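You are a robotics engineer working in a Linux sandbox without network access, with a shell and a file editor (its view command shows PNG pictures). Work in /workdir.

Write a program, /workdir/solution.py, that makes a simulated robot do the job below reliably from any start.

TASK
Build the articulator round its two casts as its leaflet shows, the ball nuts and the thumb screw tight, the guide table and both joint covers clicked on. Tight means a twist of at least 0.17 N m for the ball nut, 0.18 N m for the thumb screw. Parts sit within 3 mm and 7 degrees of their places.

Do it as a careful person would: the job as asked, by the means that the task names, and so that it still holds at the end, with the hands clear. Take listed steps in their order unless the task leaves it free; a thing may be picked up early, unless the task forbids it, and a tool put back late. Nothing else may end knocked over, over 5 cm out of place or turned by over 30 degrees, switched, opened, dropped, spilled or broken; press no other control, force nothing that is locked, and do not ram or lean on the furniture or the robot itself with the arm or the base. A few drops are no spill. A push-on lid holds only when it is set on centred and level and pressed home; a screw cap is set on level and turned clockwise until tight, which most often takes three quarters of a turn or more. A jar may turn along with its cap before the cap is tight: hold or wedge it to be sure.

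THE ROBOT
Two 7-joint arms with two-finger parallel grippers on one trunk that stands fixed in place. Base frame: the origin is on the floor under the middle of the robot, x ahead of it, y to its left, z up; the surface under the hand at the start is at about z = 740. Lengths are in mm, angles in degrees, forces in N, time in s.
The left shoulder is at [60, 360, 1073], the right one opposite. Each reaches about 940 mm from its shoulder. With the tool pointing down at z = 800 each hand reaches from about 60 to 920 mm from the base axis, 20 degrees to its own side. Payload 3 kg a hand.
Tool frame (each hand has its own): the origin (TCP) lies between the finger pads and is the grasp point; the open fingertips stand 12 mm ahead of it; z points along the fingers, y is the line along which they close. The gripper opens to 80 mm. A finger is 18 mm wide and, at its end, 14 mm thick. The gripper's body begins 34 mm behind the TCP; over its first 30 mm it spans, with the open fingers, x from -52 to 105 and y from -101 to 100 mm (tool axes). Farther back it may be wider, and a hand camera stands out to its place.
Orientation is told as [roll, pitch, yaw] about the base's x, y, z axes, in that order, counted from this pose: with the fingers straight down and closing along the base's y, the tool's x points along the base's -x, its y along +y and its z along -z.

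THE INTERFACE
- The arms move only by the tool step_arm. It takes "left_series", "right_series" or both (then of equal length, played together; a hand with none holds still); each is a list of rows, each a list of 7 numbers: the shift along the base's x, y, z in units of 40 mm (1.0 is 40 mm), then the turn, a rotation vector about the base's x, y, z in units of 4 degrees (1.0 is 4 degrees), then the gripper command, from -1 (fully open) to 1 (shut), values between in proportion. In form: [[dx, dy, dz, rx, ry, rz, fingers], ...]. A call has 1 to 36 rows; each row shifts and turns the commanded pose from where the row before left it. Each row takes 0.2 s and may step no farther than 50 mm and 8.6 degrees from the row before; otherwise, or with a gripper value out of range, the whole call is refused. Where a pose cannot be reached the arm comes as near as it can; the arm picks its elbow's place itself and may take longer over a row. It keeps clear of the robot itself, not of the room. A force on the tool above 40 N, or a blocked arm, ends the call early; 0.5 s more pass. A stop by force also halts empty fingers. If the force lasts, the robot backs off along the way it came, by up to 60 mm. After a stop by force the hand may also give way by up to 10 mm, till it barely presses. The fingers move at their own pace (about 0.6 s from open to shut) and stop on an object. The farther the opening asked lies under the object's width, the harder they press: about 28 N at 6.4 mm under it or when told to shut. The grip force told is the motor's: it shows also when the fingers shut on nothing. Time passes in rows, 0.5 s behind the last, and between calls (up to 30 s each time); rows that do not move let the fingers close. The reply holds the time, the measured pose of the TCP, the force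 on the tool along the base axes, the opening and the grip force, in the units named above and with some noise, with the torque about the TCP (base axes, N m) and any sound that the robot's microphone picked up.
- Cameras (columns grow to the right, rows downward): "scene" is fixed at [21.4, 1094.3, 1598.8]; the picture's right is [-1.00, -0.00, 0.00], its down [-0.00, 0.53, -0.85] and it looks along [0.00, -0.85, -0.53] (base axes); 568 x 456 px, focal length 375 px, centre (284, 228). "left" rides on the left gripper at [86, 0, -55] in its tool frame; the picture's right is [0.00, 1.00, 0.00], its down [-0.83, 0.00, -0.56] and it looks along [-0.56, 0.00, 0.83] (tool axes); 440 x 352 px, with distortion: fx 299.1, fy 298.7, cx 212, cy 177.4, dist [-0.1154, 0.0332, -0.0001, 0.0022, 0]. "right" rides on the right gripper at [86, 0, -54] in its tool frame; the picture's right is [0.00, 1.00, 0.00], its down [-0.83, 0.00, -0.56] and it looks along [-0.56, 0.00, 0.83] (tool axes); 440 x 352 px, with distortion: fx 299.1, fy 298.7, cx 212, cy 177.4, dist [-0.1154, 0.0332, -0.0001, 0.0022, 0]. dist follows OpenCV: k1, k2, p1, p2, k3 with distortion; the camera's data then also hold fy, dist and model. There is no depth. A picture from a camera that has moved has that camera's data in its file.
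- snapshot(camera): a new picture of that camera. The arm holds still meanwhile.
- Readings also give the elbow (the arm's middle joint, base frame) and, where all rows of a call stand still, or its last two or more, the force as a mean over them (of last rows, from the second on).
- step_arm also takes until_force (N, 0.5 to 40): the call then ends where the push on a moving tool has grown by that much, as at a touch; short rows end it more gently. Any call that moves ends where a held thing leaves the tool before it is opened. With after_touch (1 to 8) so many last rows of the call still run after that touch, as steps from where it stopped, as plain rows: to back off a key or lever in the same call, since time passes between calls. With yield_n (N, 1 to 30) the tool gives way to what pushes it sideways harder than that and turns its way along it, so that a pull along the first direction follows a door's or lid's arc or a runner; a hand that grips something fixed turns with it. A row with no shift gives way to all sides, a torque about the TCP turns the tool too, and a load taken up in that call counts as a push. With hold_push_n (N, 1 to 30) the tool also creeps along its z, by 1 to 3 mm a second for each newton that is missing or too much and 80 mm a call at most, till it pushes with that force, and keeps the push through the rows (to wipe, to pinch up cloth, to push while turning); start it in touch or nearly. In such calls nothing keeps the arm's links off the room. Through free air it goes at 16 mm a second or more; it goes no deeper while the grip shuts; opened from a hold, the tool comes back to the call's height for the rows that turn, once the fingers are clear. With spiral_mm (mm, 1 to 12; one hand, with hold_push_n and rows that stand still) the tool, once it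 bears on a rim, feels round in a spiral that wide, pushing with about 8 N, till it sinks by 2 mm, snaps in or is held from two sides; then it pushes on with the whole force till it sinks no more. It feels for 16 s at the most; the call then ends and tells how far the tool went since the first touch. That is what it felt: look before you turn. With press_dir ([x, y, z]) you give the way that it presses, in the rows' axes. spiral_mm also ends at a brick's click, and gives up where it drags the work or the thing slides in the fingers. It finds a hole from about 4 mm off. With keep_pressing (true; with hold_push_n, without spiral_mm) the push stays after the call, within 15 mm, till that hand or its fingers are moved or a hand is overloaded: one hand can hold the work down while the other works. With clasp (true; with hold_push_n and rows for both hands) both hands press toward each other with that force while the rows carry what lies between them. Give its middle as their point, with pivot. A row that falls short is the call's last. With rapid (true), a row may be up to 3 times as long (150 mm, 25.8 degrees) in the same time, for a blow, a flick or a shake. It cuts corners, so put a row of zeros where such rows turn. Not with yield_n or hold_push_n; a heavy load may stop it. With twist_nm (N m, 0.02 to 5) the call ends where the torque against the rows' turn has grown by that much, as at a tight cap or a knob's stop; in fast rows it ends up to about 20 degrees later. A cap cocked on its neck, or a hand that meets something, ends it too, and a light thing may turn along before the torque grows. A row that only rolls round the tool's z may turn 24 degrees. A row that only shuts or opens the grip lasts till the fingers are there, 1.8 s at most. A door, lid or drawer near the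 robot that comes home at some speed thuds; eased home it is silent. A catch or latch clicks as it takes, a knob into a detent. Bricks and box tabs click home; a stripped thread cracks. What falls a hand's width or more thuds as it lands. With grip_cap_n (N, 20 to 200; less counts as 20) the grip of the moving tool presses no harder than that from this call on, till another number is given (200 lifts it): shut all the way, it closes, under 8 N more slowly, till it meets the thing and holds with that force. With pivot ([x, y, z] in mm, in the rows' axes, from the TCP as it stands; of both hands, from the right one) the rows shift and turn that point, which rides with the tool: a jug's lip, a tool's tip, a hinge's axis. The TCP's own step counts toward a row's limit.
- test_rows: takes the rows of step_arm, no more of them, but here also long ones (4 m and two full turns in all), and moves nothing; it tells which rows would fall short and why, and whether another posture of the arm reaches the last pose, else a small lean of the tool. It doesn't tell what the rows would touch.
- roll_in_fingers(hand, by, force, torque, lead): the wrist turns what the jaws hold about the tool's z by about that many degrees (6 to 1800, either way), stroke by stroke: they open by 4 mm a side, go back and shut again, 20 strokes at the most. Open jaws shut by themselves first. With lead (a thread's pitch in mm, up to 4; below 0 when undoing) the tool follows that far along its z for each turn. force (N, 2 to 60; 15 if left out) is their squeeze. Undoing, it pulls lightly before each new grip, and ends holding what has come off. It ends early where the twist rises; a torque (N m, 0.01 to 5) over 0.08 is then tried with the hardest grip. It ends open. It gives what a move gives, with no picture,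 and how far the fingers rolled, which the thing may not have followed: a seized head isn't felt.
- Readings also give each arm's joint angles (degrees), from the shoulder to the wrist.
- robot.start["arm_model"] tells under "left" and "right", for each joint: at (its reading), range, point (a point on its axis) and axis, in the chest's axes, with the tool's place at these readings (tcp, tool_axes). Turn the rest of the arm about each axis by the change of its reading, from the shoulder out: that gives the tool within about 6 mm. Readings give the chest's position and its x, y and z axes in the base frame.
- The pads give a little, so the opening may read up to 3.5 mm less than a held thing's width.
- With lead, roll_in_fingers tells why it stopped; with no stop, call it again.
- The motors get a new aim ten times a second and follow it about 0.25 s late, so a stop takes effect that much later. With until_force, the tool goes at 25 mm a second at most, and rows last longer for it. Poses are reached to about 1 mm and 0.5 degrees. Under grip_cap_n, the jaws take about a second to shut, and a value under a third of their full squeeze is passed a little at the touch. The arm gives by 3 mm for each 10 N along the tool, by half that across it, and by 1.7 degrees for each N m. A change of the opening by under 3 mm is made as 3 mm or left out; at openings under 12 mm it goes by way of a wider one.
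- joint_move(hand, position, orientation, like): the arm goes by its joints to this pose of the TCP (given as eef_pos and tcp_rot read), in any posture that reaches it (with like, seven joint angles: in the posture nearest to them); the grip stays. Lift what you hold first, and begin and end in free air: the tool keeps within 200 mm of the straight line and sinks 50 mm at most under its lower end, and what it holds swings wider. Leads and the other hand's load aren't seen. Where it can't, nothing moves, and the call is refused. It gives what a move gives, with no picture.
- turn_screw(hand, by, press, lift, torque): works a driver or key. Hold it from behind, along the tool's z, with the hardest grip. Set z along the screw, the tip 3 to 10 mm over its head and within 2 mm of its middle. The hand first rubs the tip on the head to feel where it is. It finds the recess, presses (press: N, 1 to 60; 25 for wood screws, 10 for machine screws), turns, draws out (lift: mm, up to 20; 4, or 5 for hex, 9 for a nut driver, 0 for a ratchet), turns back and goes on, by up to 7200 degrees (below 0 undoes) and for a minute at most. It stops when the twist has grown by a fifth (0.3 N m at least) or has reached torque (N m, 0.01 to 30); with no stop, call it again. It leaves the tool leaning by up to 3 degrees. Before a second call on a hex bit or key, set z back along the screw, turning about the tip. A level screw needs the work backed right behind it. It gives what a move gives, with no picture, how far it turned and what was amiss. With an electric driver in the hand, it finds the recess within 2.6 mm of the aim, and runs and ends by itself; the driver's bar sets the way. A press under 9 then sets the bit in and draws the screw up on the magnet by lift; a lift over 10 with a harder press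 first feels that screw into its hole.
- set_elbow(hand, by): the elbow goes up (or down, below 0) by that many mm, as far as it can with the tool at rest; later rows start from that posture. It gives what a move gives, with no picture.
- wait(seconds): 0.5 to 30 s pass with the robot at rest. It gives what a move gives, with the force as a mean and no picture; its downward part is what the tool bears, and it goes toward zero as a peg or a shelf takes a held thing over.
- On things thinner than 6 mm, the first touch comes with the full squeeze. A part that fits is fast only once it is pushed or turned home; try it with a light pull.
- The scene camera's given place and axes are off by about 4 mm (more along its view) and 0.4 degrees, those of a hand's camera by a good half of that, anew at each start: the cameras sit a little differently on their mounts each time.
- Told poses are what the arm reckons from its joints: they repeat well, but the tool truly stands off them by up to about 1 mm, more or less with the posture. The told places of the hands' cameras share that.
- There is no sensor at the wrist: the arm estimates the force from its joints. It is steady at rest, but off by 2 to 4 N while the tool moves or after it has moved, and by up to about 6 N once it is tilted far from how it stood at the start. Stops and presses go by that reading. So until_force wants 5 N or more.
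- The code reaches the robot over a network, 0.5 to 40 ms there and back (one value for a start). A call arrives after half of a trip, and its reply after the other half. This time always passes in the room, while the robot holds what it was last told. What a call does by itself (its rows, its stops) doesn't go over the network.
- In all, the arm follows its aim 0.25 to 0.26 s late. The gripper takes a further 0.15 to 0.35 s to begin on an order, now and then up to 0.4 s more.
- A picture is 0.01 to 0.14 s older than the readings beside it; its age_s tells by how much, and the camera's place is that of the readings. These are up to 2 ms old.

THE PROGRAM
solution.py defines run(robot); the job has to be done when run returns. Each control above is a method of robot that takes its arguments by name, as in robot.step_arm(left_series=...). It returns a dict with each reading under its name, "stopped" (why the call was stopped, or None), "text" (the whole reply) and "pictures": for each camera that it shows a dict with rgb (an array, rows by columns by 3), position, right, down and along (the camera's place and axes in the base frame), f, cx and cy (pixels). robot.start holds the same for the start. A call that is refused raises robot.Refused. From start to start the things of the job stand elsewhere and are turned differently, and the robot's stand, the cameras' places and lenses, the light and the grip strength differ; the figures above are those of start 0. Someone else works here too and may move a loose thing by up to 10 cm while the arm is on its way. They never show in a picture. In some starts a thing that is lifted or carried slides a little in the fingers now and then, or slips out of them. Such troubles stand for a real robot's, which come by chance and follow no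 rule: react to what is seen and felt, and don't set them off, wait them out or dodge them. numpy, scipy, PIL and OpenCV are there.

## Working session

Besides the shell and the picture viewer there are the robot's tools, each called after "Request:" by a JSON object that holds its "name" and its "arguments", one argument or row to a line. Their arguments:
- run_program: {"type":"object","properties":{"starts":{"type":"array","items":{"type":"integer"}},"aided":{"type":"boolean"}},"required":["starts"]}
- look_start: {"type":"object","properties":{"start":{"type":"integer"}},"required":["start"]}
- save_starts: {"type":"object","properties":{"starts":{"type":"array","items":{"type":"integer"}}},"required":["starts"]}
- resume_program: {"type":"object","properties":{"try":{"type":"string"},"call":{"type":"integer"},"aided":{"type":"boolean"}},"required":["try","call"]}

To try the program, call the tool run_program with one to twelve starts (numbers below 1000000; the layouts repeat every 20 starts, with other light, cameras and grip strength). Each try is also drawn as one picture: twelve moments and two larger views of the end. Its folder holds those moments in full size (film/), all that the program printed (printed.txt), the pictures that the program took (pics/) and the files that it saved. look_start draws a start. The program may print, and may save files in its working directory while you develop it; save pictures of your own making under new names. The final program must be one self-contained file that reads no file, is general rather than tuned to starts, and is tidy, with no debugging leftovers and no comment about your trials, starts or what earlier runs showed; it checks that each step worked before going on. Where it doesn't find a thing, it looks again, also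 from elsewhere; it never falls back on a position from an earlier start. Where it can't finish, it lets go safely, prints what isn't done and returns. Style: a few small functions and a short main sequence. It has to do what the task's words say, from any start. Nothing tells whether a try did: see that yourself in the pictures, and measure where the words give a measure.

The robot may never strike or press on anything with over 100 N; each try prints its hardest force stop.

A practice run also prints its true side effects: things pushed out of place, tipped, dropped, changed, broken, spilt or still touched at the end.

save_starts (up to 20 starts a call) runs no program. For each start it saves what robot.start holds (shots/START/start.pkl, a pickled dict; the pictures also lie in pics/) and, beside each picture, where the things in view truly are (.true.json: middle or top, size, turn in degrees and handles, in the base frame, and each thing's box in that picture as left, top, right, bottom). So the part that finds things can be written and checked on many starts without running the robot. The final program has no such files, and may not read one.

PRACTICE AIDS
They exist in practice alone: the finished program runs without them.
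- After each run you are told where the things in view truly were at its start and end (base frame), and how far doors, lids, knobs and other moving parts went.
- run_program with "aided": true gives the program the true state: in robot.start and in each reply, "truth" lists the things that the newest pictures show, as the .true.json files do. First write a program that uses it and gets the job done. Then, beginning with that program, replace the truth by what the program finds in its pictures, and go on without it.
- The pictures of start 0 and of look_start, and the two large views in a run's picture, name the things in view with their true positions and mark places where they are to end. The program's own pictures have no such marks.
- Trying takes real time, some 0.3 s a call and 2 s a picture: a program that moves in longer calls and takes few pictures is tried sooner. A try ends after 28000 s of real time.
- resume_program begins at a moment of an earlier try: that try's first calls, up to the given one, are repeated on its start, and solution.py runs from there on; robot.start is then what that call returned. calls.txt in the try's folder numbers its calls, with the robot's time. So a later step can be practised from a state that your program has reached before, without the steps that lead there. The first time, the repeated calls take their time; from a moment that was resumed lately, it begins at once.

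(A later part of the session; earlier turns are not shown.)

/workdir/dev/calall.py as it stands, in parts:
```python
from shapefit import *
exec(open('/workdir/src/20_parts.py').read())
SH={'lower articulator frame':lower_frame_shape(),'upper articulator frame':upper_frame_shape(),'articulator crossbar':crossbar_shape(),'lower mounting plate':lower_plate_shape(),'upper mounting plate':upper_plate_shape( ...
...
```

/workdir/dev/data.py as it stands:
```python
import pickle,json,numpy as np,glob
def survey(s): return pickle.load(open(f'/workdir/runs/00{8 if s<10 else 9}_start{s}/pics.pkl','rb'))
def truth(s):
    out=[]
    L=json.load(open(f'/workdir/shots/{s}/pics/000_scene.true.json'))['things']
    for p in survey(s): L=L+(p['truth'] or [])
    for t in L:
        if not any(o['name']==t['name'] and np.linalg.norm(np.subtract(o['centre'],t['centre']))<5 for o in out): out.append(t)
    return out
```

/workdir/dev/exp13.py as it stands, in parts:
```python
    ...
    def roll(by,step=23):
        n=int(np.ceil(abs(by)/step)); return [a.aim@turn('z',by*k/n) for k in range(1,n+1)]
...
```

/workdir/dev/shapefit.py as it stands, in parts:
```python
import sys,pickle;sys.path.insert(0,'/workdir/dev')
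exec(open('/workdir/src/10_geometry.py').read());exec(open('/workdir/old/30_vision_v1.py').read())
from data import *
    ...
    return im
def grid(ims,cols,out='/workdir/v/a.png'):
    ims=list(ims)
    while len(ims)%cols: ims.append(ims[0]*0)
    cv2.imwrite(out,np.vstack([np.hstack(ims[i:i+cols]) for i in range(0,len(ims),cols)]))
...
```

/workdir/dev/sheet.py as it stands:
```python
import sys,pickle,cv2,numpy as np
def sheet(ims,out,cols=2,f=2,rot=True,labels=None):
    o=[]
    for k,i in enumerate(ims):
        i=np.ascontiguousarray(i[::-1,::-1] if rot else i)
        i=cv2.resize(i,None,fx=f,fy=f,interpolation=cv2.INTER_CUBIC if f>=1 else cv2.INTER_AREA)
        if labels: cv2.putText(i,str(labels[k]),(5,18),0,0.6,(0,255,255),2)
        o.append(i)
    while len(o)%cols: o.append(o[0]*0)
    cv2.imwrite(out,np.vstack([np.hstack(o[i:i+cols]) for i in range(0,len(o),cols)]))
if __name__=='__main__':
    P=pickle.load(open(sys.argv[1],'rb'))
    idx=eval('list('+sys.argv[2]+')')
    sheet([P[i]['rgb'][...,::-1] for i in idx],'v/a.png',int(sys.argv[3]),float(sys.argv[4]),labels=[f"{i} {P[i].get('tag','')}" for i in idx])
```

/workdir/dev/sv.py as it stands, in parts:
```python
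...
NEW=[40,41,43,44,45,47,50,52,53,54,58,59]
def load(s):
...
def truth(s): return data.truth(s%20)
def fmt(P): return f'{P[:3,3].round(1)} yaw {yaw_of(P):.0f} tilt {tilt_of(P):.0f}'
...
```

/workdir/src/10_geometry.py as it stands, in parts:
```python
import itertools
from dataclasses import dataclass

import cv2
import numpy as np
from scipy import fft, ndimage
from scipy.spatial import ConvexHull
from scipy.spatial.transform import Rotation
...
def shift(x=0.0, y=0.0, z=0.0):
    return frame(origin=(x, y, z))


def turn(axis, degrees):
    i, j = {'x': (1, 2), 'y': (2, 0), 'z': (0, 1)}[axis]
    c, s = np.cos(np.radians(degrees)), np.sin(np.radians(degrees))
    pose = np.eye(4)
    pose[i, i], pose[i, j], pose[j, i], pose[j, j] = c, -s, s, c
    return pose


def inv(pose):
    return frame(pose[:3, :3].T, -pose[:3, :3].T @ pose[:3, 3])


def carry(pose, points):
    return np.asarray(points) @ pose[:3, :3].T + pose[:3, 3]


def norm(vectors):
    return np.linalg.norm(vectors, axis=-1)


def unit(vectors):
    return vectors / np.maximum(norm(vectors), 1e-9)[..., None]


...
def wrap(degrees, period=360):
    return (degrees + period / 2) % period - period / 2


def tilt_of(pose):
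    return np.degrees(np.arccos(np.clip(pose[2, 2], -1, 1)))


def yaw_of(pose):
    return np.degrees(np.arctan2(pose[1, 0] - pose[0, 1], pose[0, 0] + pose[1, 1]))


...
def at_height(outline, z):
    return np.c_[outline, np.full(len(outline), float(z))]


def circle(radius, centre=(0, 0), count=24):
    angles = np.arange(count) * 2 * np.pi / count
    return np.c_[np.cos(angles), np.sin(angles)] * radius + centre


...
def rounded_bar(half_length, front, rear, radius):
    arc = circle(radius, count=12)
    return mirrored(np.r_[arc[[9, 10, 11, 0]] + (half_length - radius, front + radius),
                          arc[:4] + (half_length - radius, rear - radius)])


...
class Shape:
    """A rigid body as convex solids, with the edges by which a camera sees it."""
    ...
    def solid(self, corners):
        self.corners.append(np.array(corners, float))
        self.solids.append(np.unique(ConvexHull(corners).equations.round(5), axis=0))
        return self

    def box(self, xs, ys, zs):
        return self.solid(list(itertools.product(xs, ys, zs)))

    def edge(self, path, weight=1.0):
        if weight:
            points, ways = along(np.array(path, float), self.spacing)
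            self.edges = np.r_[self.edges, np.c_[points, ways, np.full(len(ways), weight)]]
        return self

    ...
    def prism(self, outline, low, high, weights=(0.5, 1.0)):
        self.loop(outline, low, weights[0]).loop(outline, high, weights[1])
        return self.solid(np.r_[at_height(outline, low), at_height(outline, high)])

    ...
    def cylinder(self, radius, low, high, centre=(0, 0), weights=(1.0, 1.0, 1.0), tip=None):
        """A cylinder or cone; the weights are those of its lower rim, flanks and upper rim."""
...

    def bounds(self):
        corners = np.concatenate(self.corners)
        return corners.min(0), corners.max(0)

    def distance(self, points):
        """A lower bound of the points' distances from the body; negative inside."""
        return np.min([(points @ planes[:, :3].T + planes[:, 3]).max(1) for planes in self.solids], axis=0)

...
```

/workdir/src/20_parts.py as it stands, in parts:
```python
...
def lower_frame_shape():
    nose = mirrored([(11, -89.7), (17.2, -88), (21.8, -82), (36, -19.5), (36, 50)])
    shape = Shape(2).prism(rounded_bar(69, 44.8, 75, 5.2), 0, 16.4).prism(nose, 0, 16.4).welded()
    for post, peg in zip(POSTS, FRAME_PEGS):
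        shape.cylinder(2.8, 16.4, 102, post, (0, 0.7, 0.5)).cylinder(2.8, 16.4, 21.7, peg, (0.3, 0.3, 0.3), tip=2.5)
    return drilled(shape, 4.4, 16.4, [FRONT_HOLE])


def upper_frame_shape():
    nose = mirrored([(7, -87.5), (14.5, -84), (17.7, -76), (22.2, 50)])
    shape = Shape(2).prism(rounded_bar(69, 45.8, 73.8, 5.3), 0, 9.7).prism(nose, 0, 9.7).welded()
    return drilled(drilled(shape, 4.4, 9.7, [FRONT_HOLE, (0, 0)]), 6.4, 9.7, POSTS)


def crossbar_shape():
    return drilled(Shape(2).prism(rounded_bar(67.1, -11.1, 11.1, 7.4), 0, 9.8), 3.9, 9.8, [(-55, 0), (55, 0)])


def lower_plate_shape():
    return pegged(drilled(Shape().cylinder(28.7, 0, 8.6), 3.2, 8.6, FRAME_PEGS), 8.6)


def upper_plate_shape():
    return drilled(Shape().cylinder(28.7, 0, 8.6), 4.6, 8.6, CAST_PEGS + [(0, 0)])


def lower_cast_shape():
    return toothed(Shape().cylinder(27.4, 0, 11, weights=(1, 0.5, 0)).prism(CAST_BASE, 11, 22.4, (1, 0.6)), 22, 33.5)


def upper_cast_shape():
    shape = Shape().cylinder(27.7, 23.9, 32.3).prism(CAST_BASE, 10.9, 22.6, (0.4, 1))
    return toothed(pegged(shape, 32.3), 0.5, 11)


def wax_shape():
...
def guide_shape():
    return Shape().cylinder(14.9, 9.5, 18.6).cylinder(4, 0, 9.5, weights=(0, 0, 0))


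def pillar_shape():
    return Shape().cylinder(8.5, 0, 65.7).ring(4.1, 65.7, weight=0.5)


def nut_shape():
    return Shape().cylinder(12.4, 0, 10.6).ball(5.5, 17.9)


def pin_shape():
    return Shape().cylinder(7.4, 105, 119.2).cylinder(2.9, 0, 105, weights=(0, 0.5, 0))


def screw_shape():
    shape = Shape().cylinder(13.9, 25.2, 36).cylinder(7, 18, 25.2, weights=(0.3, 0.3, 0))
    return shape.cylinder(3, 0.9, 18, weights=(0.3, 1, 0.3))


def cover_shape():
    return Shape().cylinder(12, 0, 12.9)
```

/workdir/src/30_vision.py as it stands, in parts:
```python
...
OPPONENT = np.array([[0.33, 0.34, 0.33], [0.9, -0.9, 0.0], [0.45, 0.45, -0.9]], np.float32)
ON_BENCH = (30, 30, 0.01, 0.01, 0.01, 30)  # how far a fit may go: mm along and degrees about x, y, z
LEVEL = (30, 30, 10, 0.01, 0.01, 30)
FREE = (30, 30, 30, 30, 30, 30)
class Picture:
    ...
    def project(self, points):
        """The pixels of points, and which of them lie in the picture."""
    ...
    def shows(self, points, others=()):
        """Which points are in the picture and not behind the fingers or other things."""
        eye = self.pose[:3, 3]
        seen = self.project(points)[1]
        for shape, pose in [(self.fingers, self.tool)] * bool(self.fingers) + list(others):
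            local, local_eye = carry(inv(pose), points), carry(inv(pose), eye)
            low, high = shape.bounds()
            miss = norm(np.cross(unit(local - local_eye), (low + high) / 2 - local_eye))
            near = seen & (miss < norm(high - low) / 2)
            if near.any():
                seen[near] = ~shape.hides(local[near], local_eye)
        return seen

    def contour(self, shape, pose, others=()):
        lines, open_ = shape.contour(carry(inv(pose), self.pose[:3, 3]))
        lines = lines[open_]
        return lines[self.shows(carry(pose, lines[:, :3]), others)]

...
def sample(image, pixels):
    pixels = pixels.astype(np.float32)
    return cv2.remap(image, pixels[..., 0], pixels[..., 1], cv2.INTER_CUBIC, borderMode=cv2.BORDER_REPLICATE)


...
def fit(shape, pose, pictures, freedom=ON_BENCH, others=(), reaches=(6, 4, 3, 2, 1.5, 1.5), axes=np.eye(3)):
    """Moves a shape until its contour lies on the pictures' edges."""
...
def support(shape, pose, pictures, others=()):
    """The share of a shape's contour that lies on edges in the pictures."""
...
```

```bash
cd /workdir; cp -r src old/src_v2; python - <<'E'
import re
p='src/10_geometry.py'; s=open(p).read()
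s=s.replace('''import itertools
from dataclasses import dataclass
''','''import itertools
from dataclasses import dataclass
from functools import cached_property, lru_cache
''').replace('from scipy import fft, ndimage\n','from scipy import ndimage\n')
s=s.replace('''    def bounds(self):
        corners = np.concatenate(self.corners)
        return corners.min(0), corners.max(0)
''','''    @cached_property
    def bounds(self):
        corners = np.concatenate(self.corners)
        return np.array([corners.min(0), corners.max(0)])

    @cached_property
    def middle(self):
        return self.bounds.mean(0)

    @cached_property
    def radius(self):
        return norm(np.concatenate(self.corners) - self.middle).max()

    @cached_property
    def core(self):
        """Points spread evenly through the body."""
        points = np.random.default_rng(0).uniform(*self.bounds, (8000, 3))
        return points[self.distance(points) < -1][:400]

    @cached_property
    def skin(self):
        """Points a few millimetres apart all over the body's surface."""
        step, points = 2.5 * self.spacing, list(self.corners)
        for corners in self.corners:
            for triangle in corners[ConvexHull(corners).simplices]:
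                count = int(norm(triangle - np.roll(triangle, 1, 0)).max() / step) + 1
                i, j = np.triu_indices(count + 1)
                points.append(np.c_[i, j - i, count - j] @ triangle / count)
        points = np.concatenate(points)
        return points[np.unique(points // step, axis=0, return_index=True)[1]]
''')
open(p,'w').write(s)
p='src/30_vision.py'; s=open(p).read()
s=s.replace('''            low, high = shape.bounds()
            miss = norm(np.cross(unit(local - local_eye), (low + high) / 2 - local_eye))
            near = seen & (miss < norm(high - low) / 2)
''','''            near = seen & (norm(np.cross(unit(local - local_eye), shape.middle - local_eye)) < shape.radius)
''')
s=s.replace('''    def contour(self, shape, pose, others=()):
''','''    def mask(self, things=()):
        """A picture that is 0 where the fingers or the things are and 1 elsewhere."""
        mask = np.ones(self.rgb.shape[:2], np.uint8)
        for shape, pose in [(self.fingers, self.tool), *things]:
            for corners in shape.corners:
                pixels, inside = self.project(carry(pose, corners))
                if inside.any():
                    cv2.fillConvexPoly(mask, cv2.convexHull(pixels.round().astype(np.int32)), 0)
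        return cv2.erode(mask, np.ones((7, 7), np.uint8))

    def contour(self, shape, pose, others=()):
''')
open(p,'w').write(s)
p='src/20_parts.py'; s=open(p).read()
s+='''

def rack_shape():
    shape = Shape(2).prism(rounded_bar(66, -24, 24, 2), 0, 25.5)
    for x in (-50, 0):
        shape.cylinder(3, 25.5, 46, (x, 0), (0, 0, 0))
    return shape


def leaflet_shape():
    shape = Shape(4).solid([(x, y, z) for x in (-210, 210) for y, z in ((0, 0), (140, 265), (193, 0))])
    return shape.edge([(-210, 100, 190), (-210, 0, 0.5), (210, 0, 0.5), (210, 100, 190)])
'''
open(p,'w').write(s)
E
cat > src/25_kinds.py <<'E'


# ---------------------------------------------------------------- the kinds of things

BENCH = 740.0
# Colours as multiples of the bench's grey.
STEEL, WHITE, BLACK = (1.15, 1.15, 1.18), (1.42, 1.38, 1.34), (0.25, 0.25, 0.25)
RED, PINK, BLUE = (1.1, 0.36, 0.33), (1.11, 0.54, 0.6), (0.33, 0.54, 0.88)
YELLOW, MINT, TEAL = (1.19, 0.98, 0.48), (0.86, 1.02, 0.89), (0.34, 0.8, 0.78)
BRASS, WOOD, MAT = (0.91, 0.76, 0.45), (0.9, 0.7, 0.46), (0.29, 0.49, 0.41)


@dataclass(eq=False)
class Kind:
    name: str
    shape: Shape
    colours: list
    period: int = 0         # the turn about z after which it is the same again; 0 if it is round
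    tilts: tuple = (0,)     # the ways it can lie, as turns about x; the usual one first
    floors: tuple = (0,)    # the heights above the bench at which to look for it


LOWER_FRAME = Kind('lower frame', lower_frame_shape(), [STEEL], 360)
UPPER_FRAME = Kind('upper frame', upper_frame_shape(), [STEEL], 360)
CROSSBAR = Kind('crossbar', crossbar_shape(), [STEEL], 180)
LOWER_PLATE = Kind('blue plate', lower_plate_shape(), [BLUE], 180)
UPPER_PLATE = Kind('red plate', upper_plate_shape(), [RED], 180)
LOWER_CAST = Kind('lower cast', lower_cast_shape(), [YELLOW], 360)
UPPER_CAST = Kind('upper cast', upper_cast_shape(), [WHITE, MINT], 360)
WAX = Kind('wax bite', wax_shape(), [PINK], 360)
GUIDE = Kind('guide table', guide_shape(), [WHITE], floors=(0, 10))
PILLAR = Kind('pillar', pillar_shape(), [BLACK], floors=(26, 0))
NUT = Kind('ball nut', nut_shape(), [BRASS])
PIN = Kind('incisal pin', pin_shape(), [RED], floors=(4, 0))
SCREW = Kind('thumb screw', screw_shape(), [BLACK], tilts=(180, 65, 93), floors=(0, 10))
COVER = Kind('joint cover', cover_shape(), [TEAL])
RACK = Kind('pillar rack', rack_shape(), [WOOD], 180)
LEAFLET = Kind('leaflet', leaflet_shape(), [WHITE], 360)
E
cat > src/35_search.py <<'E'


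# ---------------------------------------------------------------- searching

CELL = 2.0


def likeness(rgb, colours):
    """From 0 to 1: how well pixels match one of the colours, in light or shade."""
    value = rgb.mean(-1).clip(0.02)
    hue = rgb / value[..., None]
    best = 0
    for colour in np.array(colours):
        tint = colour / colour.mean()
        slack = 0.04 + 0.02 / colour.mean() + 0.2 * norm(tint - 1)
        shade = np.log(value / colour.mean()) / (0.3 + 0.05 / colour.mean() + 0.5 * norm(tint - 1))
        best = np.maximum(best, 1 / (1 + (((hue - tint) ** 2).sum(-1) / slack ** 2 + shade ** 2) ** 2))
    return best


def colour_share(kind, pose, pictures, others=()):
    """The share of a thing's outline in the pictures that its colours fill."""
    points = carry(pose, kind.shape.core[:60])
    shares = [likeness(sample(picture.rgb, picture.project(points[None])[0])[0], kind.colours)[picture.shows(points, others)]
              for picture in pictures]
    return sum(map(np.sum, shares)) / (sum(map(len, shares)) + 5)


def best_views(pictures, point, count=5):
    showing = [picture for picture in pictures if picture.shows(point[None])[0]]
    return sorted(showing, key=lambda picture: norm(picture.pose[:3, 3] - point))[:count]


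def resting(shape, tilt, floor):
    pose = turn('x', tilt)
    return shift(z=BENCH + floor - carry(pose, np.concatenate(shape.corners))[:, 2].min()) @ pose


class Overview:
    """Pictures merged into maps of a part of the bench, as seen from above."""

    def __init__(self, pictures, low, high):
        self.pictures, self.levels = pictures, {}
        self.grid = np.stack(np.meshgrid(*(np.arange(a, b, CELL) for a, b in zip(low, high)), indexing='ij'), -1)
        self.images = [np.dstack([cv2.GaussianBlur(picture.rgb, (0, 0), 0.7), picture.mask()]) for picture in pictures]

    def flatten(self, picture, image, height):
        """An image laid onto the level plane at a height, and where on that plane it shows anything."""
        coarse = cv2.resize(self.grid, None, fx=0.25, fy=0.25, interpolation=cv2.INTER_AREA)
        pixels, inside = picture.project(np.dstack([coarse, np.full(coarse.shape[:2], height)]))
        fine = cv2.resize(np.dstack([pixels, inside]).astype(np.float32), self.grid.shape[1::-1])
        flat = cv2.remap(image, fine[..., 0], fine[..., 1], cv2.INTER_LINEAR)
        return flat[..., :-1], flat[..., -1] * fine[..., 2] > 0.99

    def level(self, height):
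        """At a height: the edges (their doubled direction as a complex number), the colours, and what is seen."""
        if height not in self.levels:
            edges, colours, count = 0, 0, 0
            for picture, image in zip(self.pictures, self.images):
                rgb, seen = self.flatten(picture, image, height)
                slopes = np.gradient(cv2.transform(rgb, OPPONENT), axis=(0, 1))
                doubled = (slopes[0] + 1j * slopes[1]) ** 2 @ np.ones(3, np.complex64)
                edges += seen * doubled / (abs(doubled) + 0.04 ** 2)
                colours += seen[..., None] * rgb
                count += seen.astype(np.float32)
            self.levels[height] = edges / (count + 0.3), colours / count.clip(1)[..., None], count > 0
        return self.levels[height]

    def guesses(self, kind, rest, count):
        """The poses, turned and shifted from a resting pose, at which a thing fits the maps best."""
        shape = kind.shape
        rest = shift(*-carry(rest, shape.middle)[:2]) @ rest
        lines, open_ = shape.contour(carry(inv(rest), (0, 0, BENCH + 500)))
        lines = lines[open_]
        points, weights = carry(rest, lines[:, :3]), lines[:, 6] / lines[:, 6].sum()
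        edges, colours, _ = self.level(5 * round(points[:, 2] @ weights / 5))
        maps = np.dstack([edges.real, edges.imag, likeness(colours, kind.colours)]).astype(np.float32)
        half = int(shape.radius / CELL) + 3
        maps = np.pad(cv2.GaussianBlur(maps, (0, 0), 0.6), ((half, half), (half, half), (0, 0)))
        period = kind.period if abs(rest[2, 2]) > 0.99 else 360
        yaws = np.arange(0, period or 1, min(260 / shape.radius, 12))
        scores = []
        for yaw in yaws:
            pose = turn('z', yaw) @ rest
            doubled = -(lines[:, 3:6] @ pose[:2, :3].T @ (1, 1j)) ** 2 * weights
            pattern = np.zeros((2 * half + 1, 2 * half + 1, 3), np.float32)
            for spots, values in ((lines[:, :3], np.c_[doubled.real, doubled.imag, 0 * weights]),
                                  (shape.core, (0, 0, 0.5 / len(shape.core)))):
                np.add.at(pattern, tuple((carry(pose, spots)[:, :2] / CELL + half).round().astype(int).T), values)
            scores.append(cv2.matchTemplate(maps, pattern, cv2.TM_CCORR))
        scores, found = np.array(scores), []
        for _ in range(count):
            k, i, j = np.unravel_index(scores.argmax(), scores.shape)
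            found.append((scores[k, i, j], shift(*self.grid[i, j]) @ turn('z', yaws[k]) @ rest))
            scores[abs(wrap(yaws - yaws[k], period or 1)) < 25, max(i - 5, 0):i + 6, max(j - 5, 0):j + 6] = 0
        return found
E
cat > dev/t_guess.py <<'E'
from sv import *
K={'lower articulator frame':LOWER_FRAME,'upper articulator frame':UPPER_FRAME,'articulator crossbar':CROSSBAR,'lower mounting plate':LOWER_PLATE,'upper mounting plate':UPPER_PLATE,'mounted lower cast':LOWER_CAST,'mounted upper cast':UPPER_CAST,'wax bite record':WAX,'ball nut':NUT,'joint cover':COVER,'incisal guide table':GUIDE,'articulator pillar':PILLAR,'incisal pin':PIN,'thumb screw':SCREW,'pillar rack':RACK}
if __name__=='__main__':
  for s in map(int,sys.argv[1:]):
    P=load(s); O=Overview(P,(200,-640),(960,480)); T=truth(s)
    for n,k in K.items():
        t0=time.time(); G=O.guesses(k,resting(k.shape,k.tilts[0],k.floors[0]),5); t1=time.time(); out=[]
        for sc,g in G:
            V=best_views(P,carry(g,k.shape.middle)); Q=fit(k.shape,g,V,LEVEL); c=carry(Q,k.shape.middle)
            ok=any(norm(c-t['centre'])<4 and (not k.period or abs(wrap(yaw_of(Q)-t['yaw'],k.period))<5) for t in T if t['name']==n)
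            out.append(f"{'*' if ok else ' '}{sc:.2f} s{support(k.shape,Q,V):.2f} c{colour_share(k,Q,V):.2f}")
        print(s,f'{k.name:12}',' |'.join(out),f'{t1-t0:.1f}s {time.time()-t1:.1f}s')
E
cd dev; python t_guess.py 41
```

```text
41 lower frame  *1.02 s0.68 c0.86 | 0.74 s0.30 c0.85 | 0.73 s0.23 c0.73 | 0.71 s0.32 c0.83 | 0.71 s0.18 c0.73 4.0s 0.4s
41 upper frame  *1.20 s0.77 c0.86 | 0.74 s0.23 c0.72 | 0.72 s0.32 c0.73 | 0.71 s0.41 c0.70 | 0.70 s0.26 c0.78 6.1s 0.4s
41 crossbar     *1.27 s0.79 c0.87 | 1.00 s0.60 c0.80 | 0.99 s0.53 c0.88 | 0.97 s0.32 c0.82 | 0.93 s0.45 c0.89 1.6s 0.3s
41 blue plate   *1.08 s0.72 c0.94 | 1.01 s0.60 c0.94 | 0.97 s0.51 c0.95 | 0.97 s0.54 c0.95 | 0.96 s0.55 c0.93 0.6s 0.2s
41 red plate    *1.21 s0.72 c0.90 | 1.04 s0.57 c0.89 | 1.03 s0.57 c0.87 | 1.03 s0.53 c0.91 |*0.99 s0.72 c0.88 0.6s 0.2s
41 lower cast   *1.13 s0.51 c0.84 | 0.96 s0.35 c0.86 | 0.94 s0.36 c0.82 | 0.86 s0.29 c0.67 | 0.85 s0.22 c0.76 1.9s 0.2s
41 upper cast   *0.94 s0.63 c0.92 | 0.93 s0.51 c0.86 | 0.90 s0.53 c0.88 | 0.89 s0.52 c0.85 | 0.89 s0.45 c0.91 2.2s 0.2s
41 wax bite     *1.24 s0.71 c0.93 | 0.80 s0.40 c0.75 | 0.76 s0.37 c0.76 | 0.72 s0.32 c0.59 | 0.68 s0.28 c0.66 2.2s 0.4s
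41 ball nut     *0.87 s0.69 c0.65 |*0.84 s0.59 c0.65 | 0.75 s0.16 c0.90 | 0.74 s0.15 c0.95 | 0.74 s0.13 c0.86 0.1s 0.1s
41 joint cover  *1.25 s0.72 c0.93 |*1.21 s0.71 c0.89 | 0.72 s0.61 c0.00 | 0.71 s0.54 c0.00 | 0.65 s0.27 c0.00 0.1s 0.2s
41 guide table  *1.21 s0.77 c0.96 | 0.76 s0.35 c0.87 | 0.75 s0.33 c0.92 | 0.73 s0.28 c0.90 | 0.73 s0.30 c0.88 0.3s 0.1s
41 pillar       *0.91 s0.61 c0.50 |*0.87 s0.71 c0.32 | 0.47 s0.13 c0.27 | 0.46 s0.10 c0.62 | 0.46 s0.05 c0.61 0.3s 0.1s
41 incisal pin  *0.89 s0.50 c0.48 | 0.69 s0.20 c0.46 | 0.68 s0.19 c0.41 | 0.57 s0.25 c0.00 | 0.44 s0.16 c0.00 0.2s 0.2s
41 thumb screw  *0.89 s0.57 c0.63 | 0.72 s0.19 c0.79 | 0.69 s0.22 c0.74 | 0.69 s0.18 c0.75 | 0.69 s0.34 c0.01 0.0s 0.1s
41 pillar rack  *0.95 s0.49 c0.69 | 0.83 s0.37 c0.70 | 0.82 s0.36 c0.66 | 0.75 s0.38 c0.72 | 0.72 s0.34 c0.67 1.8s 0.3s
```

```bash
cd /workdir/dev; cat > t_all.py <<'E'
from t_guess import *
R={}
for s in map(int,sys.argv[2:]):
    P=load(s); O=Overview(P,(200,-640),(960,480)); T=truth(s)
    for n,k in K.items():
        if not any(t['name']==n for t in T): continue
        G=sum([O.guesses(k,resting(k.shape,t,f),4) for t in k.tilts for f in k.floors],[]); out=[]
        for sc,g in G:
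            V=best_views(P,carry(g,k.shape.middle)); Q=fit(k.shape,g,V,(30,30,10,5,5,30)); c=carry(Q,k.shape.middle)
            ok=[i for i,t in enumerate(T) if t['name']==n and norm(c-t['centre'])<4 and (not k.period or abs(wrap(yaw_of(Q)-t['yaw'],k.period))<5) and abs(tilt_of(Q)-t['tilt'])<10]
            near=any(norm(c-t['centre'])<15 for t in T if t['name']==n)
            out.append((ok[0] if ok else -1 if near else -2,support(k.shape,Q,V),colour_share(k,Q,V),Q))
        R[s,n]=out,[i for i,t in enumerate(T) if t['name']==n]
pickle.dump(R,open(sys.argv[1],'wb'))
E
export OMP_NUM_THREADS=1 OPENBLAS_NUM_THREADS=1; (python t_all.py /tmp/r1.pkl 40 41 43 44 45 47 2 6 8 9 & python t_all.py /tmp/r2.pkl 50 52 53 54 58 59 11 15 16 17; wait)
cat > /tmp/b.py <<'E'
import pickle,numpy as np
R={**pickle.load(open('/tmp/r1.pkl','rb')),**pickle.load(open('/tmp/r2.pkl','rb'))}
for n in dict.fromkeys(k[1] for k in R):
    tr=[];fa=[];mg=[]
    for (s,m),(out,ids) in R.items():
        if m!=n: continue
        sc=lambda i:round(max([o[1]*o[2]**.5 for o in out if o[0]==i],default=0),2)
        tr+=[(float(sc(i)),s) for i in ids]; fa.append((float(sc(-2)),s)); mg.append((round(float(sc(ids[0])-sc(-1)),2),s))
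    print(f'{n:25}','true',sorted(tr)[:3],'false',sorted(fa)[-2:],'margin',sorted(mg)[:2])
E
python /tmp/b.py
```

```text
lower articulator frame   true [(0.46, 45), (0.47, 43), (0.5, 44)] false [(0.25, 40), (0.27, 44)] margin [(0.21, 43), (0.23, 44)]
upper articulator frame   true [(0.48, 44), (0.5, 59), (0.53, 6)] false [(0.38, 8), (0.38, 16)] margin [(0.27, 59), (0.38, 50)]
articulator crossbar      true [(0.0, 8), (0.0, 9), (0.0, 11)] false [(0.5, 16), (0.54, 8)] margin [(-0.76, 16), (-0.74, 8)]
lower mounting plate      true [(0.53, 45), (0.54, 2), (0.57, 44)] false [(0.0, 58), (0.0, 59)] margin [(0.06, 54), (0.07, 45)]
upper mounting plate      true [(0.48, 45), (0.52, 2), (0.62, 9)] false [(0.0, 58), (0.0, 59)] margin [(0.1, 2), (0.1, 45)]
mounted lower cast        true [(0.44, 2), (0.47, 45), (0.48, 41)] false [(0.0, 59), (0.3, 41)] margin [(0.14, 2), (0.14, 41)]
mounted upper cast        true [(0.41, 45), (0.45, 52), (0.52, 50)] false [(0.0, 58), (0.0, 59)] margin [(0.03, 52), (0.06, 45)]
wax bite record           true [(0.43, 47), (0.47, 43), (0.54, 45)] false [(0.21, 40), (0.22, 47)] margin [(0.13, 43), (0.14, 47)]
ball nut                  true [(0.33, 43), (0.4, 2), (0.4, 45)] false [(0.28, 9), (0.28, 16)] margin [(0.33, 43), (0.4, 2)]
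joint cover               true [(0.48, 45), (0.49, 2), (0.5, 45)] false [(0.58, 52), (0.7, 59)] margin [(0.5, 45), (0.53, 43)]
incisal guide table       true [(0.55, 40), (0.57, 59), (0.58, 44)] false [(0.38, 58), (0.4, 54)] margin [(0.15, 2), (0.17, 6)]
articulator pillar        true [(0.31, 40), (0.32, 45), (0.32, 47)] false [(0.23, 17), (0.27, 43)] margin [(0.32, 47), (0.39, 52)]
incisal pin               true [(0.0, 6), (0.0, 9), (0.0, 11)] false [(0.32, 15), (0.32, 17)] margin [(-0.42, 9), (-0.32, 6)]
thumb screw               true [(0.33, 44), (0.37, 52), (0.4, 11)] false [(0.31, 47), (0.42, 16)] margin [(0.17, 40), (0.22, 52)]
pillar rack               true [(0.42, 8), (0.42, 41), (0.45, 16)] false [(0.36, 16), (0.39, 53)] margin [(0.09, 41), (0.09, 47)]
```

```bash
cd /workdir/dev; cat > /tmp/b.py <<'E'
import sys;sys.path.insert(0,'/workdir/dev')
from sv import *
R={**pickle.load(open('/tmp/r1.pkl','rb')),**pickle.load(open('/tmp/r2.pkl','rb'))}
for s,n in [(8,'articulator crossbar'),(59,'joint cover'),(6,'incisal pin'),(9,'incisal pin'),(16,'thumb screw'),(47,'thumb screw'),(44,'thumb screw'),(43,'ball nut'),(43,'articulator pillar')]:
    print(s,n,[(t['centre'],t['yaw']) for t in truth(s) if t['name']==n])
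    for o in sorted(R[s,n][0],key=lambda o:-o[1]*o[2]**.5)[:3]: print('   ',o[0],round(o[1],2),round(o[2],2),fmt(o[3]))
print([(s,round(float(max([o[1]*o[2]**.5 for o in R[s,'incisal pin'][0] if o[0]>=0],default=0)),2)) for s in NEW])
E
python /tmp/b.py
```

```text
8 articulator crossbar [([672.0, 225.0, 745.0], -91.0)]
    -1 0.79 0.87 [673.4 225.1 738.9] yaw 89 tilt 12
    -1 0.61 0.86 [674.6 234.2 734.6] yaw 89 tilt 12
    -2 0.57 0.9 [674.2 211.  734.7] yaw 90 tilt 12
59 joint cover [([452.0, 20.0, 747.0], -111.0)]
    -2 0.74 0.91 [ 569.9 -301.8  739.6] yaw 3 tilt 1
    15 0.65 0.93 [452.2  18.7 741.4] yaw 2 tilt 3
    -2 0.63 0.0 [ 569.4 -236.5  738.5] yaw -2 tilt 4
6 incisal pin [([738.0, -382.0, 804.0], -80.0)]
    -1 0.46 0.48 [ 746.8 -379.7  738. ] yaw 23 tilt 2
    -2 0.48 0.31 [ 696.5 -509.5  729.9] yaw -0 tilt 1
    -2 0.35 0.29 [ 690.5 -467.   731.9] yaw -19 tilt 2
9 incisal pin [([727.0, -485.0, 804.0], -89.0)]
    -1 0.54 0.59 [ 731.7 -487.7  741.8] yaw -2 tilt 2
    -1 0.54 0.59 [ 731.9 -487.7  741.7] yaw 1 tilt 2
    -2 0.46 0.38 [ 698.6 -538.4  730.9] yaw -12 tilt 2
16 thumb screw [([631.0, -450.0, 758.0], -51.0)]
    14 0.69 0.67 [ 629.2 -450.1  776.5] yaw 110 tilt 178
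    14 0.69 0.67 [ 629.1 -450.   776.4] yaw 101 tilt 178
    -2 0.5 0.7 [838.3 120.4 771.1] yaw -14 tilt 93
47 thumb screw [([583.0, 191.0, 758.0], 96.0)]
    13 0.53 0.62 [582.9 190.8 777. ] yaw 150 tilt 179
    -2 0.33 0.85 [ 657.3 -585.1  767.4] yaw -90 tilt 94
    -2 0.27 0.82 [ 646.3 -584.4  786.7] yaw -105 tilt 175
44 thumb screw [([768.0, 130.0, 758.0], -33.0)]
    14 0.41 0.64 [769.1 130.9 772.9] yaw -14 tilt 179
    -2 0.34 0.73 [ 657.7 -601.8  755.2] yaw -89 tilt 93
    -2 0.34 0.74 [ 656.7 -586.1  767.7] yaw -91 tilt 94
43 ball nut [([751.0, 176.0, 752.0], -134.0), ([384.0, 132.0, 752.0], 151.0)]
    20 0.63 0.61 [383.2 130.  740.1] yaw 0 tilt 1
    10 0.41 0.63 [750.9 175.2 738.8] yaw 2 tilt 4
    -2 0.15 0.96 [ 666.7 -492.5  742.7] yaw -2 tilt 6
43 articulator pillar [([731.0, -237.0, 799.0], -90.0), ([731.0, -287.0, 799.0], -90.0)]
    1 0.65 0.5 [ 731.4 -237.6  764.8] yaw 11 tilt 0
    2 0.7 0.38 [ 731.8 -287.3  765. ] yaw -4 tilt 0
    -2 0.3 0.79 [ 629.9 -578.4  767.1] yaw 1 tilt 4
[(40, 0.4), (41, 0.43), (43, 0.48), (44, 0.32), (45, 0.35), (47, 0.44), (50, 0.44), (52, 0.36), (53, 0.47), (54, 0.43), (58, 0.46), (59, 0.43)]
```

```bash
cd /workdir
python - <<'E'
p='src/25_kinds.py'; s=open(p).read()
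s=s[:s.index('@dataclass')]+'''@dataclass(eq=False)
class Kind:
    name: str
    shape: Shape
    colours: list
    period: int = 0         # the turn about z after which it is the same again; 0 if it is round
    holds: tuple = ()       # where to pinch it: x, y, z, the tool's yaw, how far back the TCP stays, the width
    entry: float = 8        # how far above its seat it begins to meet the other parts
    tilts: tuple = (0,)     # the ways it can lie, as turns about x; the usual one first
    floors: tuple = (0,)    # the heights above the bench at which to look for it
    squeeze: float = 200    # the hardest grip that it bears


LOWER_FRAME = Kind('lower frame', lower_frame_shape(), [STEEL], 360)
UPPER_FRAME = Kind('upper frame', upper_frame_shape(), [STEEL], 360,
                   [(0, 18, 5, 90, 8.5, 42), (0, 2, 5, 90, 8.5, 41), (0, 32, 5, 90, 8.5, 43)], 13)
CROSSBAR = Kind('crossbar', crossbar_shape(), [STEEL], 180, [(x, 0, 5, 0, 8.5, 22) for x in (20, -20, 28, -28)], 20)
LOWER_PLATE = Kind('blue plate', lower_plate_shape(), [BLUE], 180, [(0, 0, 5, yaw, 8.5, 57.5) for yaw in range(0, 180, 15)])
UPPER_PLATE = Kind('red plate', upper_plate_shape(), [RED], 180, LOWER_PLATE.holds)
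LOWER_CAST = Kind('lower cast', lower_cast_shape(), [YELLOW], 360, [(0, 5, 16, 90, 3, 66)])
UPPER_CAST = Kind('upper cast', upper_cast_shape(), [WHITE, MINT], 360, [(0, 0, 28, yaw, 8, 55.5) for yaw in range(0, 180, 15)])
WAX = Kind('wax bite', wax_shape(), [PINK], 360,
           [(22.5, 4, 5, 76, 8, 16), (-22.5, 4, 5, 104, 8, 16), (0, -20.5, 5, 0, 8, 16)], squeeze=20)
GUIDE = Kind('guide table', guide_shape(), [WHITE], 0, [(0, 0, 14, 0, 8.5, 30)], 10, floors=(0, 10))
PILLAR = Kind('pillar', pillar_shape(), [BLACK], 0, [(0, 0, 58, 0, 6, 17), (0, 0, 20, 0, 5, 17)], 86, (0, 90), (26, 0))
NUT = Kind('ball nut', nut_shape(), [BRASS], 0, [(0, 0, 6, 0, 9, 25)], 10)
PIN = Kind('incisal pin', pin_shape(), [RED], 0, [(0, 0, 111, 0, 3, 15), (0, 0, 70, 0, 8, 6)], 88, (0, 88), (4, 0))
SCREW = Kind('thumb screw', screw_shape(), [BLACK], 0, [(0, 0, 31, 0, 3, 28), (0, 0, 7, 0, 3, 6)], 18, (180, 65, 93), (0, 10))
COVER = Kind('joint cover', cover_shape(), [TEAL], 0, [(0, 0, 7, 0, 7.5, 24)], 4)
RACK = Kind('pillar rack', rack_shape(), [WOOD], 180)
LEAFLET = Kind('leaflet', leaflet_shape(), [WHITE], 360)
'''
open(p,'w').write(s)

p='src/20_parts.py'; s=open(p).read()
s=s.replace("for x in (-50, 0):","for x in (-50, 0, 50):")
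open(p,'w').write(s)

p='src/35_search.py'; s=open(p).read()
a=s.index('def colour_share'); b=s.index('def best_views')
s=s[:a]+'''def colour_share(colours, points, pictures, others):
    shares = [likeness(sample(picture.rgb, picture.project(points[None])[0])[0], colours)[picture.shows(points, others)]
              for picture in pictures]
    return sum(map(np.sum, shares)) / (sum(map(len, shares)) + 2)


def credit(kind, pose, pictures, others=()):
    """How well the pictures bear out a thing: its edges show, and its colour fills it but not its surroundings."""
    shape = kind.shape
    filled = colour_share(kind.colours, carry(pose, shape.core[:60]), pictures, others)
    if likeness(np.ones(3), kind.colours) < 0.1:
        around = at_height(circle(shape.radius + 2), 0) + carry(pose, shape.middle)
        filled *= (1 - colour_share(kind.colours, around, pictures, others)) ** 2
    return support(shape, pose, pictures, others) * np.sqrt(filled)


def settle(shape, pose, pictures, others=()):
    """Fits a thing as it is thought to lie, or in any attitude if that suits the pictures much better."""
    poses = [fit(shape, pose, pictures, freedom, others) for freedom in (ON_BENCH, FREE)]
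    flat, free = (support(shape, pose, pictures, others) for pose in poses)
    sunk = carry(poses[1], shape.skin)[:, 2].min() < BENCH - 3
    return poses[int(free > 1.1 * flat + 0.04 and not sunk)]


def overlaps(shape, pose, things):
    points = carry(pose, shape.core[:100])
    return any(np.mean(other.distance(carry(inv(place), points)) < 0) > 0.3 for other, place in things)


'''+s[b:]
s=s.replace("found.append((scores[k, i, j], shift(*self.grid[i, j]) @ turn('z', yaws[k]) @ rest))","found.append(shift(*self.grid[i, j]) @ turn('z', yaws[k]) @ rest)")
s=s.replace("def guesses(self, kind, rest, count):","def guesses(self, kind, rest, count, yaws=None):")
s=s.replace("        yaws = np.arange(0, period or 1, min(260 / shape.radius, 12))\n","        yaws = np.arange(0, period or 1, min(300 / shape.radius, 12)) if yaws is None else yaws\n")
s=s.replace("scores, found = np.array(scores), []","scores, found, near = np.array(scores), [], max(shape.radius - 60, 10)")
s=s.replace("scores[abs(wrap(yaws - yaws[k], period or 1)) < 25, max(i - 5, 0):i + 6, max(j - 5, 0):j + 6] = 0","scores[abs(wrap(yaws - yaws[k], period or 1)) < 25] *= norm(self.grid - self.grid[i, j]) > near")
s+='''
    def find(self, kind, known):
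        """The most credible pose of a thing that isn't one of the known things, and its credit."""
        found = [(0, None)]
        for tilt, floor in itertools.product(kind.tilts, kind.floors):
            for guess in self.guesses(kind, resting(kind.shape, tilt, floor), 5):
                views = best_views(self.pictures, carry(guess, kind.shape.middle))
                pose = settle(kind.shape, guess, views, known)
                if not overlaps(kind.shape, pose, known):
                    found.append((credit(kind, pose, views, known), pose))
        return max(found, key=lambda candidate: candidate[0])

    def leaflets(self):
        """The poses of the leaflets, which stand like tents and face the robot."""
        foot = Kind('foot', Shape(4).box((-210, 210), (0, 8), (0, 4)).edge([(-210, 0, 4), (210, 0, 4)]), LEAFLET.colours)
        found = []
        for guess in self.guesses(foot, shift(z=BENCH - 4), 5, np.arange(-100, -79, 1)):
            slid = [fit(LEAFLET.shape, guess @ shift(x, 0, 4), self.pictures) for x in range(-20, 21, 10)]
            merit, pose = max(((credit(LEAFLET, pose, self.pictures), pose) for pose in slid), key=lambda pair: pair[0])
            print('leaflet', merit, pose[:3, 3], yaw_of(pose), support(LEAFLET.shape, pose, self.pictures))
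            if merit > 0.3:
                found.append(pose)
        return found

    def clutter(self, known):
        """Points that fill the low things on the bench other than the known ones: no picture sees the bench through them."""
        images = []
        for picture in self.pictures:
            value = picture.rgb.mean(-1)
            bare = (value > 0.42) & (np.ptp(picture.rgb, axis=-1) < 0.2 * value) | (likeness(picture.rgb, [MAT]) > 0.2)
            images.append(np.dstack([bare, picture.mask(known)]).astype(np.float32))
        points, filled = [], True
        for height in BENCH + np.array([5, 12, 19, 26, 34]):
            flats = [self.flatten(picture, image, height) for picture, image in zip(self.pictures, images)]
            filled &= (sum(seen for _, seen in flats) > 0) & (sum(bare[..., 0] * seen for bare, seen in flats) < 0.5)
            filled = ndimage.binary_opening(filled, np.ones((3, 3)))
            points.append(at_height(self.grid[::2, ::2][filled[::2, ::2]], height))
        return np.concatenate(points)
'''
open(p,'w').write(s)
E
cat > dev/t_find.py <<'E'
from t_guess import *
ims=[]
for s in map(int,sys.argv[1:]):
    P=load(s); t0=time.time(); O=Overview(P,(200,-768),(1000,768)); T=truth(s)
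    known=[(LEAFLET.shape,p) for p in O.leaflets()]; print(time.time()-t0); out=[]
    for n in ['pillar rack']+list(K)[:-1]+['ball nut','joint cover','articulator pillar']:
        k=K[n]; c,Q=O.find(k,known); known.append((k.shape,Q)); m=carry(Q,k.shape.middle)
        t=min([t for t in T if t['name']==n],key=lambda t:norm(m-t['centre']),default=None)
        e=(norm(m-t['centre']),abs(wrap(yaw_of(Q)-t['yaw'],k.period)) if k.period else 0,abs(tilt_of(Q)-t['tilt'])) if t else (0,0,0)
        out.append(f'{c:.2f}'+(f'[{k.name} {e[0]:.0f}mm {e[1]:.0f} {e[2]:.0f}]' if max(e)>3 else ''))
    print(s,*out,f'{time.time()-t0:.0f}s'); C=O.clutter(known); pickle.dump(([p for _,p in known],C),open(f'/tmp/world{s}.pkl','wb'))
    im=np.clip(O.level(750)[1][...,::-1]*140,0,255).astype(np.uint8)
    for X,col in [(C,None)]+[(carry(p,sh.edges[:,:3]),(0,255,0)) for sh,p in known]:
        ij=((X[:,:2]-(200,-768))/2).round().astype(int); ok=(ij>=0).all(1)&(ij<im.shape[:2]).all(1)
        im[ij[ok,0],ij[ok,1]]=col or np.c_[255-(X[ok,2]-740)*7,0*X[ok,2],(X[ok,2]-740)*7]
    ims.append(im)
sheet(ims,'/workdir/v/a.png',2,1.2)
E
cd dev; python t_find.py 41 53 40 59
```

```text
leaflet 0.4776084698080328 [790.16  10.65 740.  ] -88.20086467121584 0.557445904424955
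leaflet 0.38314388920404024 [ 787.37 -513.05  740.  ] -89.95121966616253 0.5064115002101406
leaflet 0.31385751850661364 [786.53 343.18 740.  ] -90.35178718236978 0.4626694780559194
leaflet 0.2965140917683449 [786.44 220.26 740.  ] -90.22862482603358 0.38317867087355617
leaflet 0.20488966266426006 [ 789.7  -237.54  740.  ] -90.90531582840269 0.28361820401138743
2.979294776916504
41 0.39 0.62 0.71 0.70 0.69 0.67 0.47 0.53 0.68 0.55 0.61 0.74 0.42 0.54 0.43 0.47 0.59 0.40 67s
leaflet 0.7499136475051772 [ 885.18 -529.16  740.  ] -89.98660928503811 0.8294210079010822
leaflet 0.5331697131672526 [885.1  -39.86 740.  ] -87.62727316593472 0.6341972113586889
leaflet 0.2652900673109175 [ 288.95 -252.    740.  ] -89.95049198568209 0.4247802349951094
leaflet 0.2578210842162341 [290.28  48.68 740.  ] -90.05744239428958 0.3906282327845625
leaflet 0.35063691606991315 [ 289.12 -450.61  740.  ] -89.94458028770426 0.5360566330671401
2.7925808429718018
53 0.42 0.55 0.69 0.54 0.55 0.59 0.40 0.53 0.71 0.56 0.63 0.74 0.44 0.51 0.34 0.51 0.57 0.38 69s
leaflet 0.29272855745344445 [787.1  326.16 740.  ] -89.98991107178351 0.4349867170075554
leaflet 0.45198716162661423 [ 783.52 -131.61  740.  ] -86.92430848610547 0.5551772769970181
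leaflet 0.27501519108587874 [600.13 335.76 740.  ] -90.03343362173896 0.579602087801436
leaflet 0.2633992232371232 [786.64 203.08 740.  ] -90.31018867856683 0.3635950325391376
leaflet 0.2682735558957803 [786.27  -1.02 740.  ] -90.17897505929646 0.3400196844946839
3.353198289871216
40 0.43 0.52 0.72 0.63 0.66 0.60 0.54 0.52 0.51 0.52 0.61 0.54 0.38 0.48 0.34 0.50 0.58 0.31 71s
leaflet 0.29333265509161005 [700.21 323.05 740.  ] -89.99708760766528 0.5701131570316956
leaflet 0.3670568623479694 [ 891.53 -129.45  740.  ] -90.42789741399017 0.4449160211521381
leaflet 0.29928170169714446 [ 290.06 -191.15  740.  ] -90.08761410906827 0.4691602380871505
leaflet 0.31957107653216 [889.19 289.45 740.  ] -90.05420640180711 0.5882223645191926
leaflet 0.3047428544572285 [ 290.06 -343.92  740.  ] -89.91287267951768 0.49923901291877515
2.8670663833618164
59 0.45 0.55 0.49 0.59 0.70 0.71 0.44[lower cast 1mm 3 0] 0.63 0.70 0.58 0.70[joint cover 342mm 0 0] 0.54 0.43 0.55 0.40 0.41 0.58 0.43 65s
```

View /workdir/v/a.png

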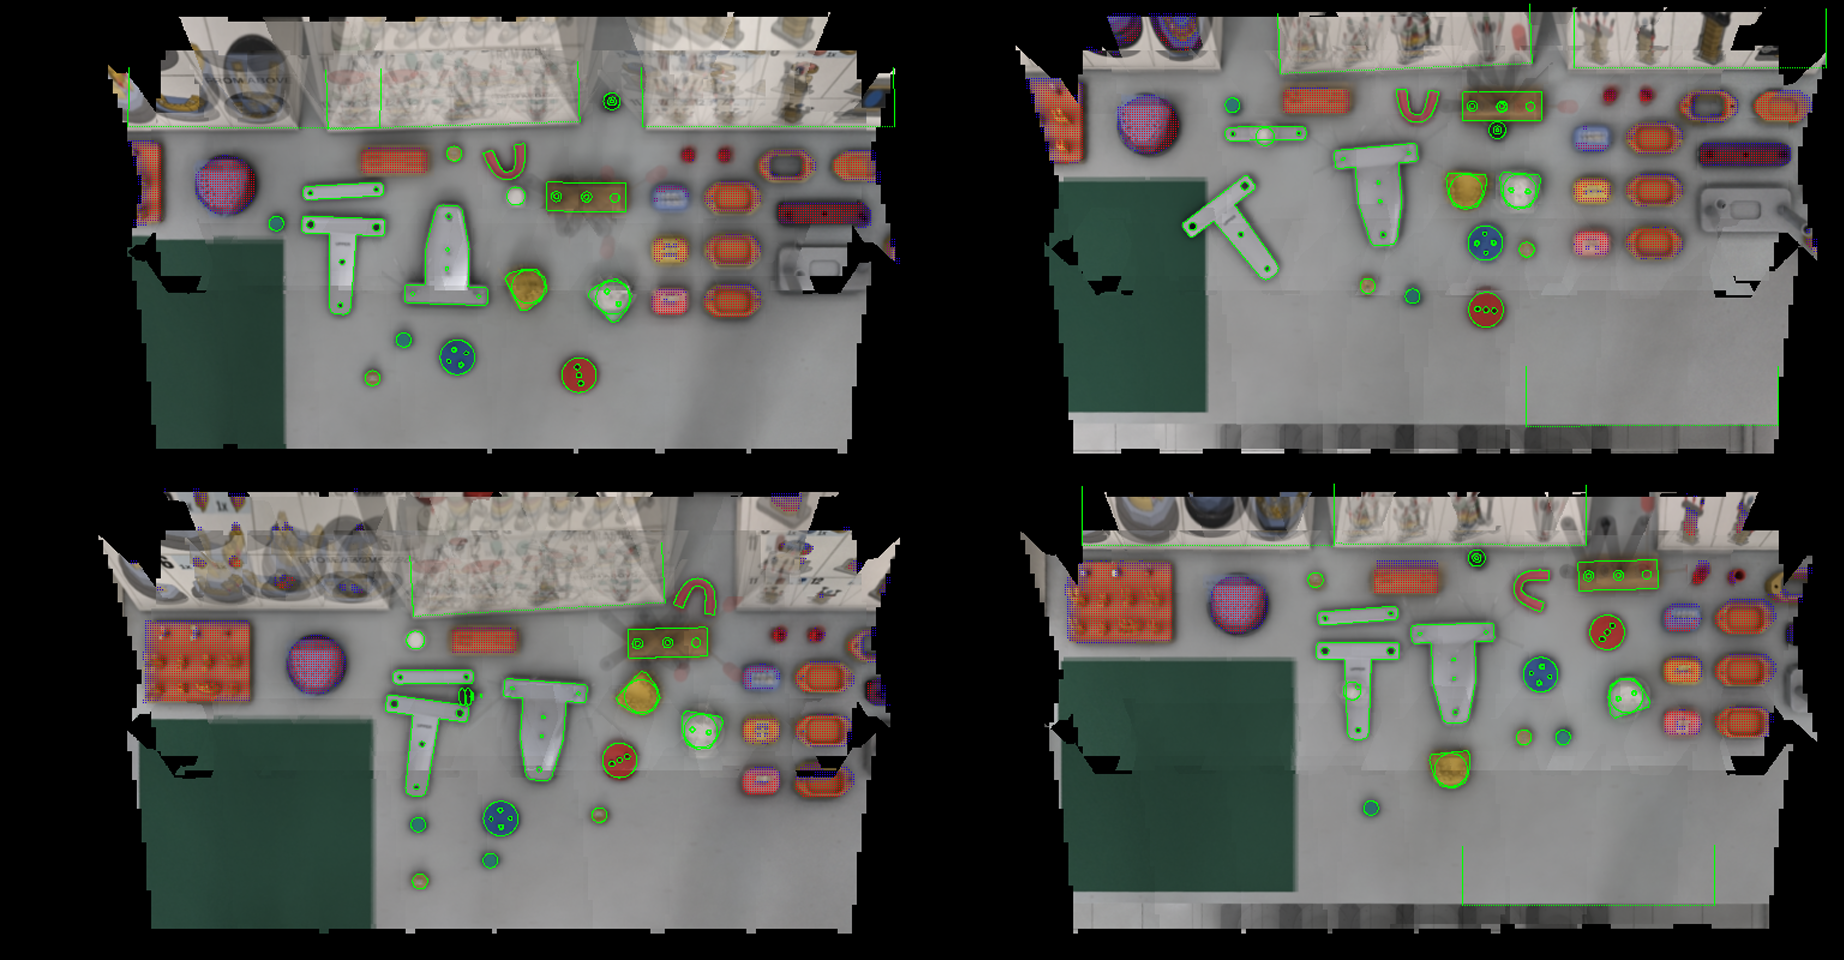

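```bash
cd /workdir/dev; cat > /tmp/a.py <<'E'
import sys;sys.path.insert(0,'/workdir/dev')
from sv import *
ims=[]
for s in NEW:
    P=load(s); O=Overview(P,(680,-768),(1000,768)); _,c,seen=O.level(740); v=c.mean(-1).clip(.01); w=(c[...,0]-c[...,2])/v
    paper=(w>.035)&(w<.2)&(v>.85)
    m=ndimage.binary_opening(ndimage.binary_closing(paper,np.ones((3,9))),np.ones((2,40)))
    im=cv2.applyColorMap(np.clip((w+.05)*1275,0,255).astype(np.uint8),cv2.COLORMAP_JET); j=np.flatnonzero(m.any(0)); im[m.argmax(0)[j],j]=0;im[m.argmax(0)[j]-1,j]=255
    ims.append(im)
sheet(ims,'/workdir/v/a.png',2,1)
E
python /tmp/a.py
```

```text
(no output)
```

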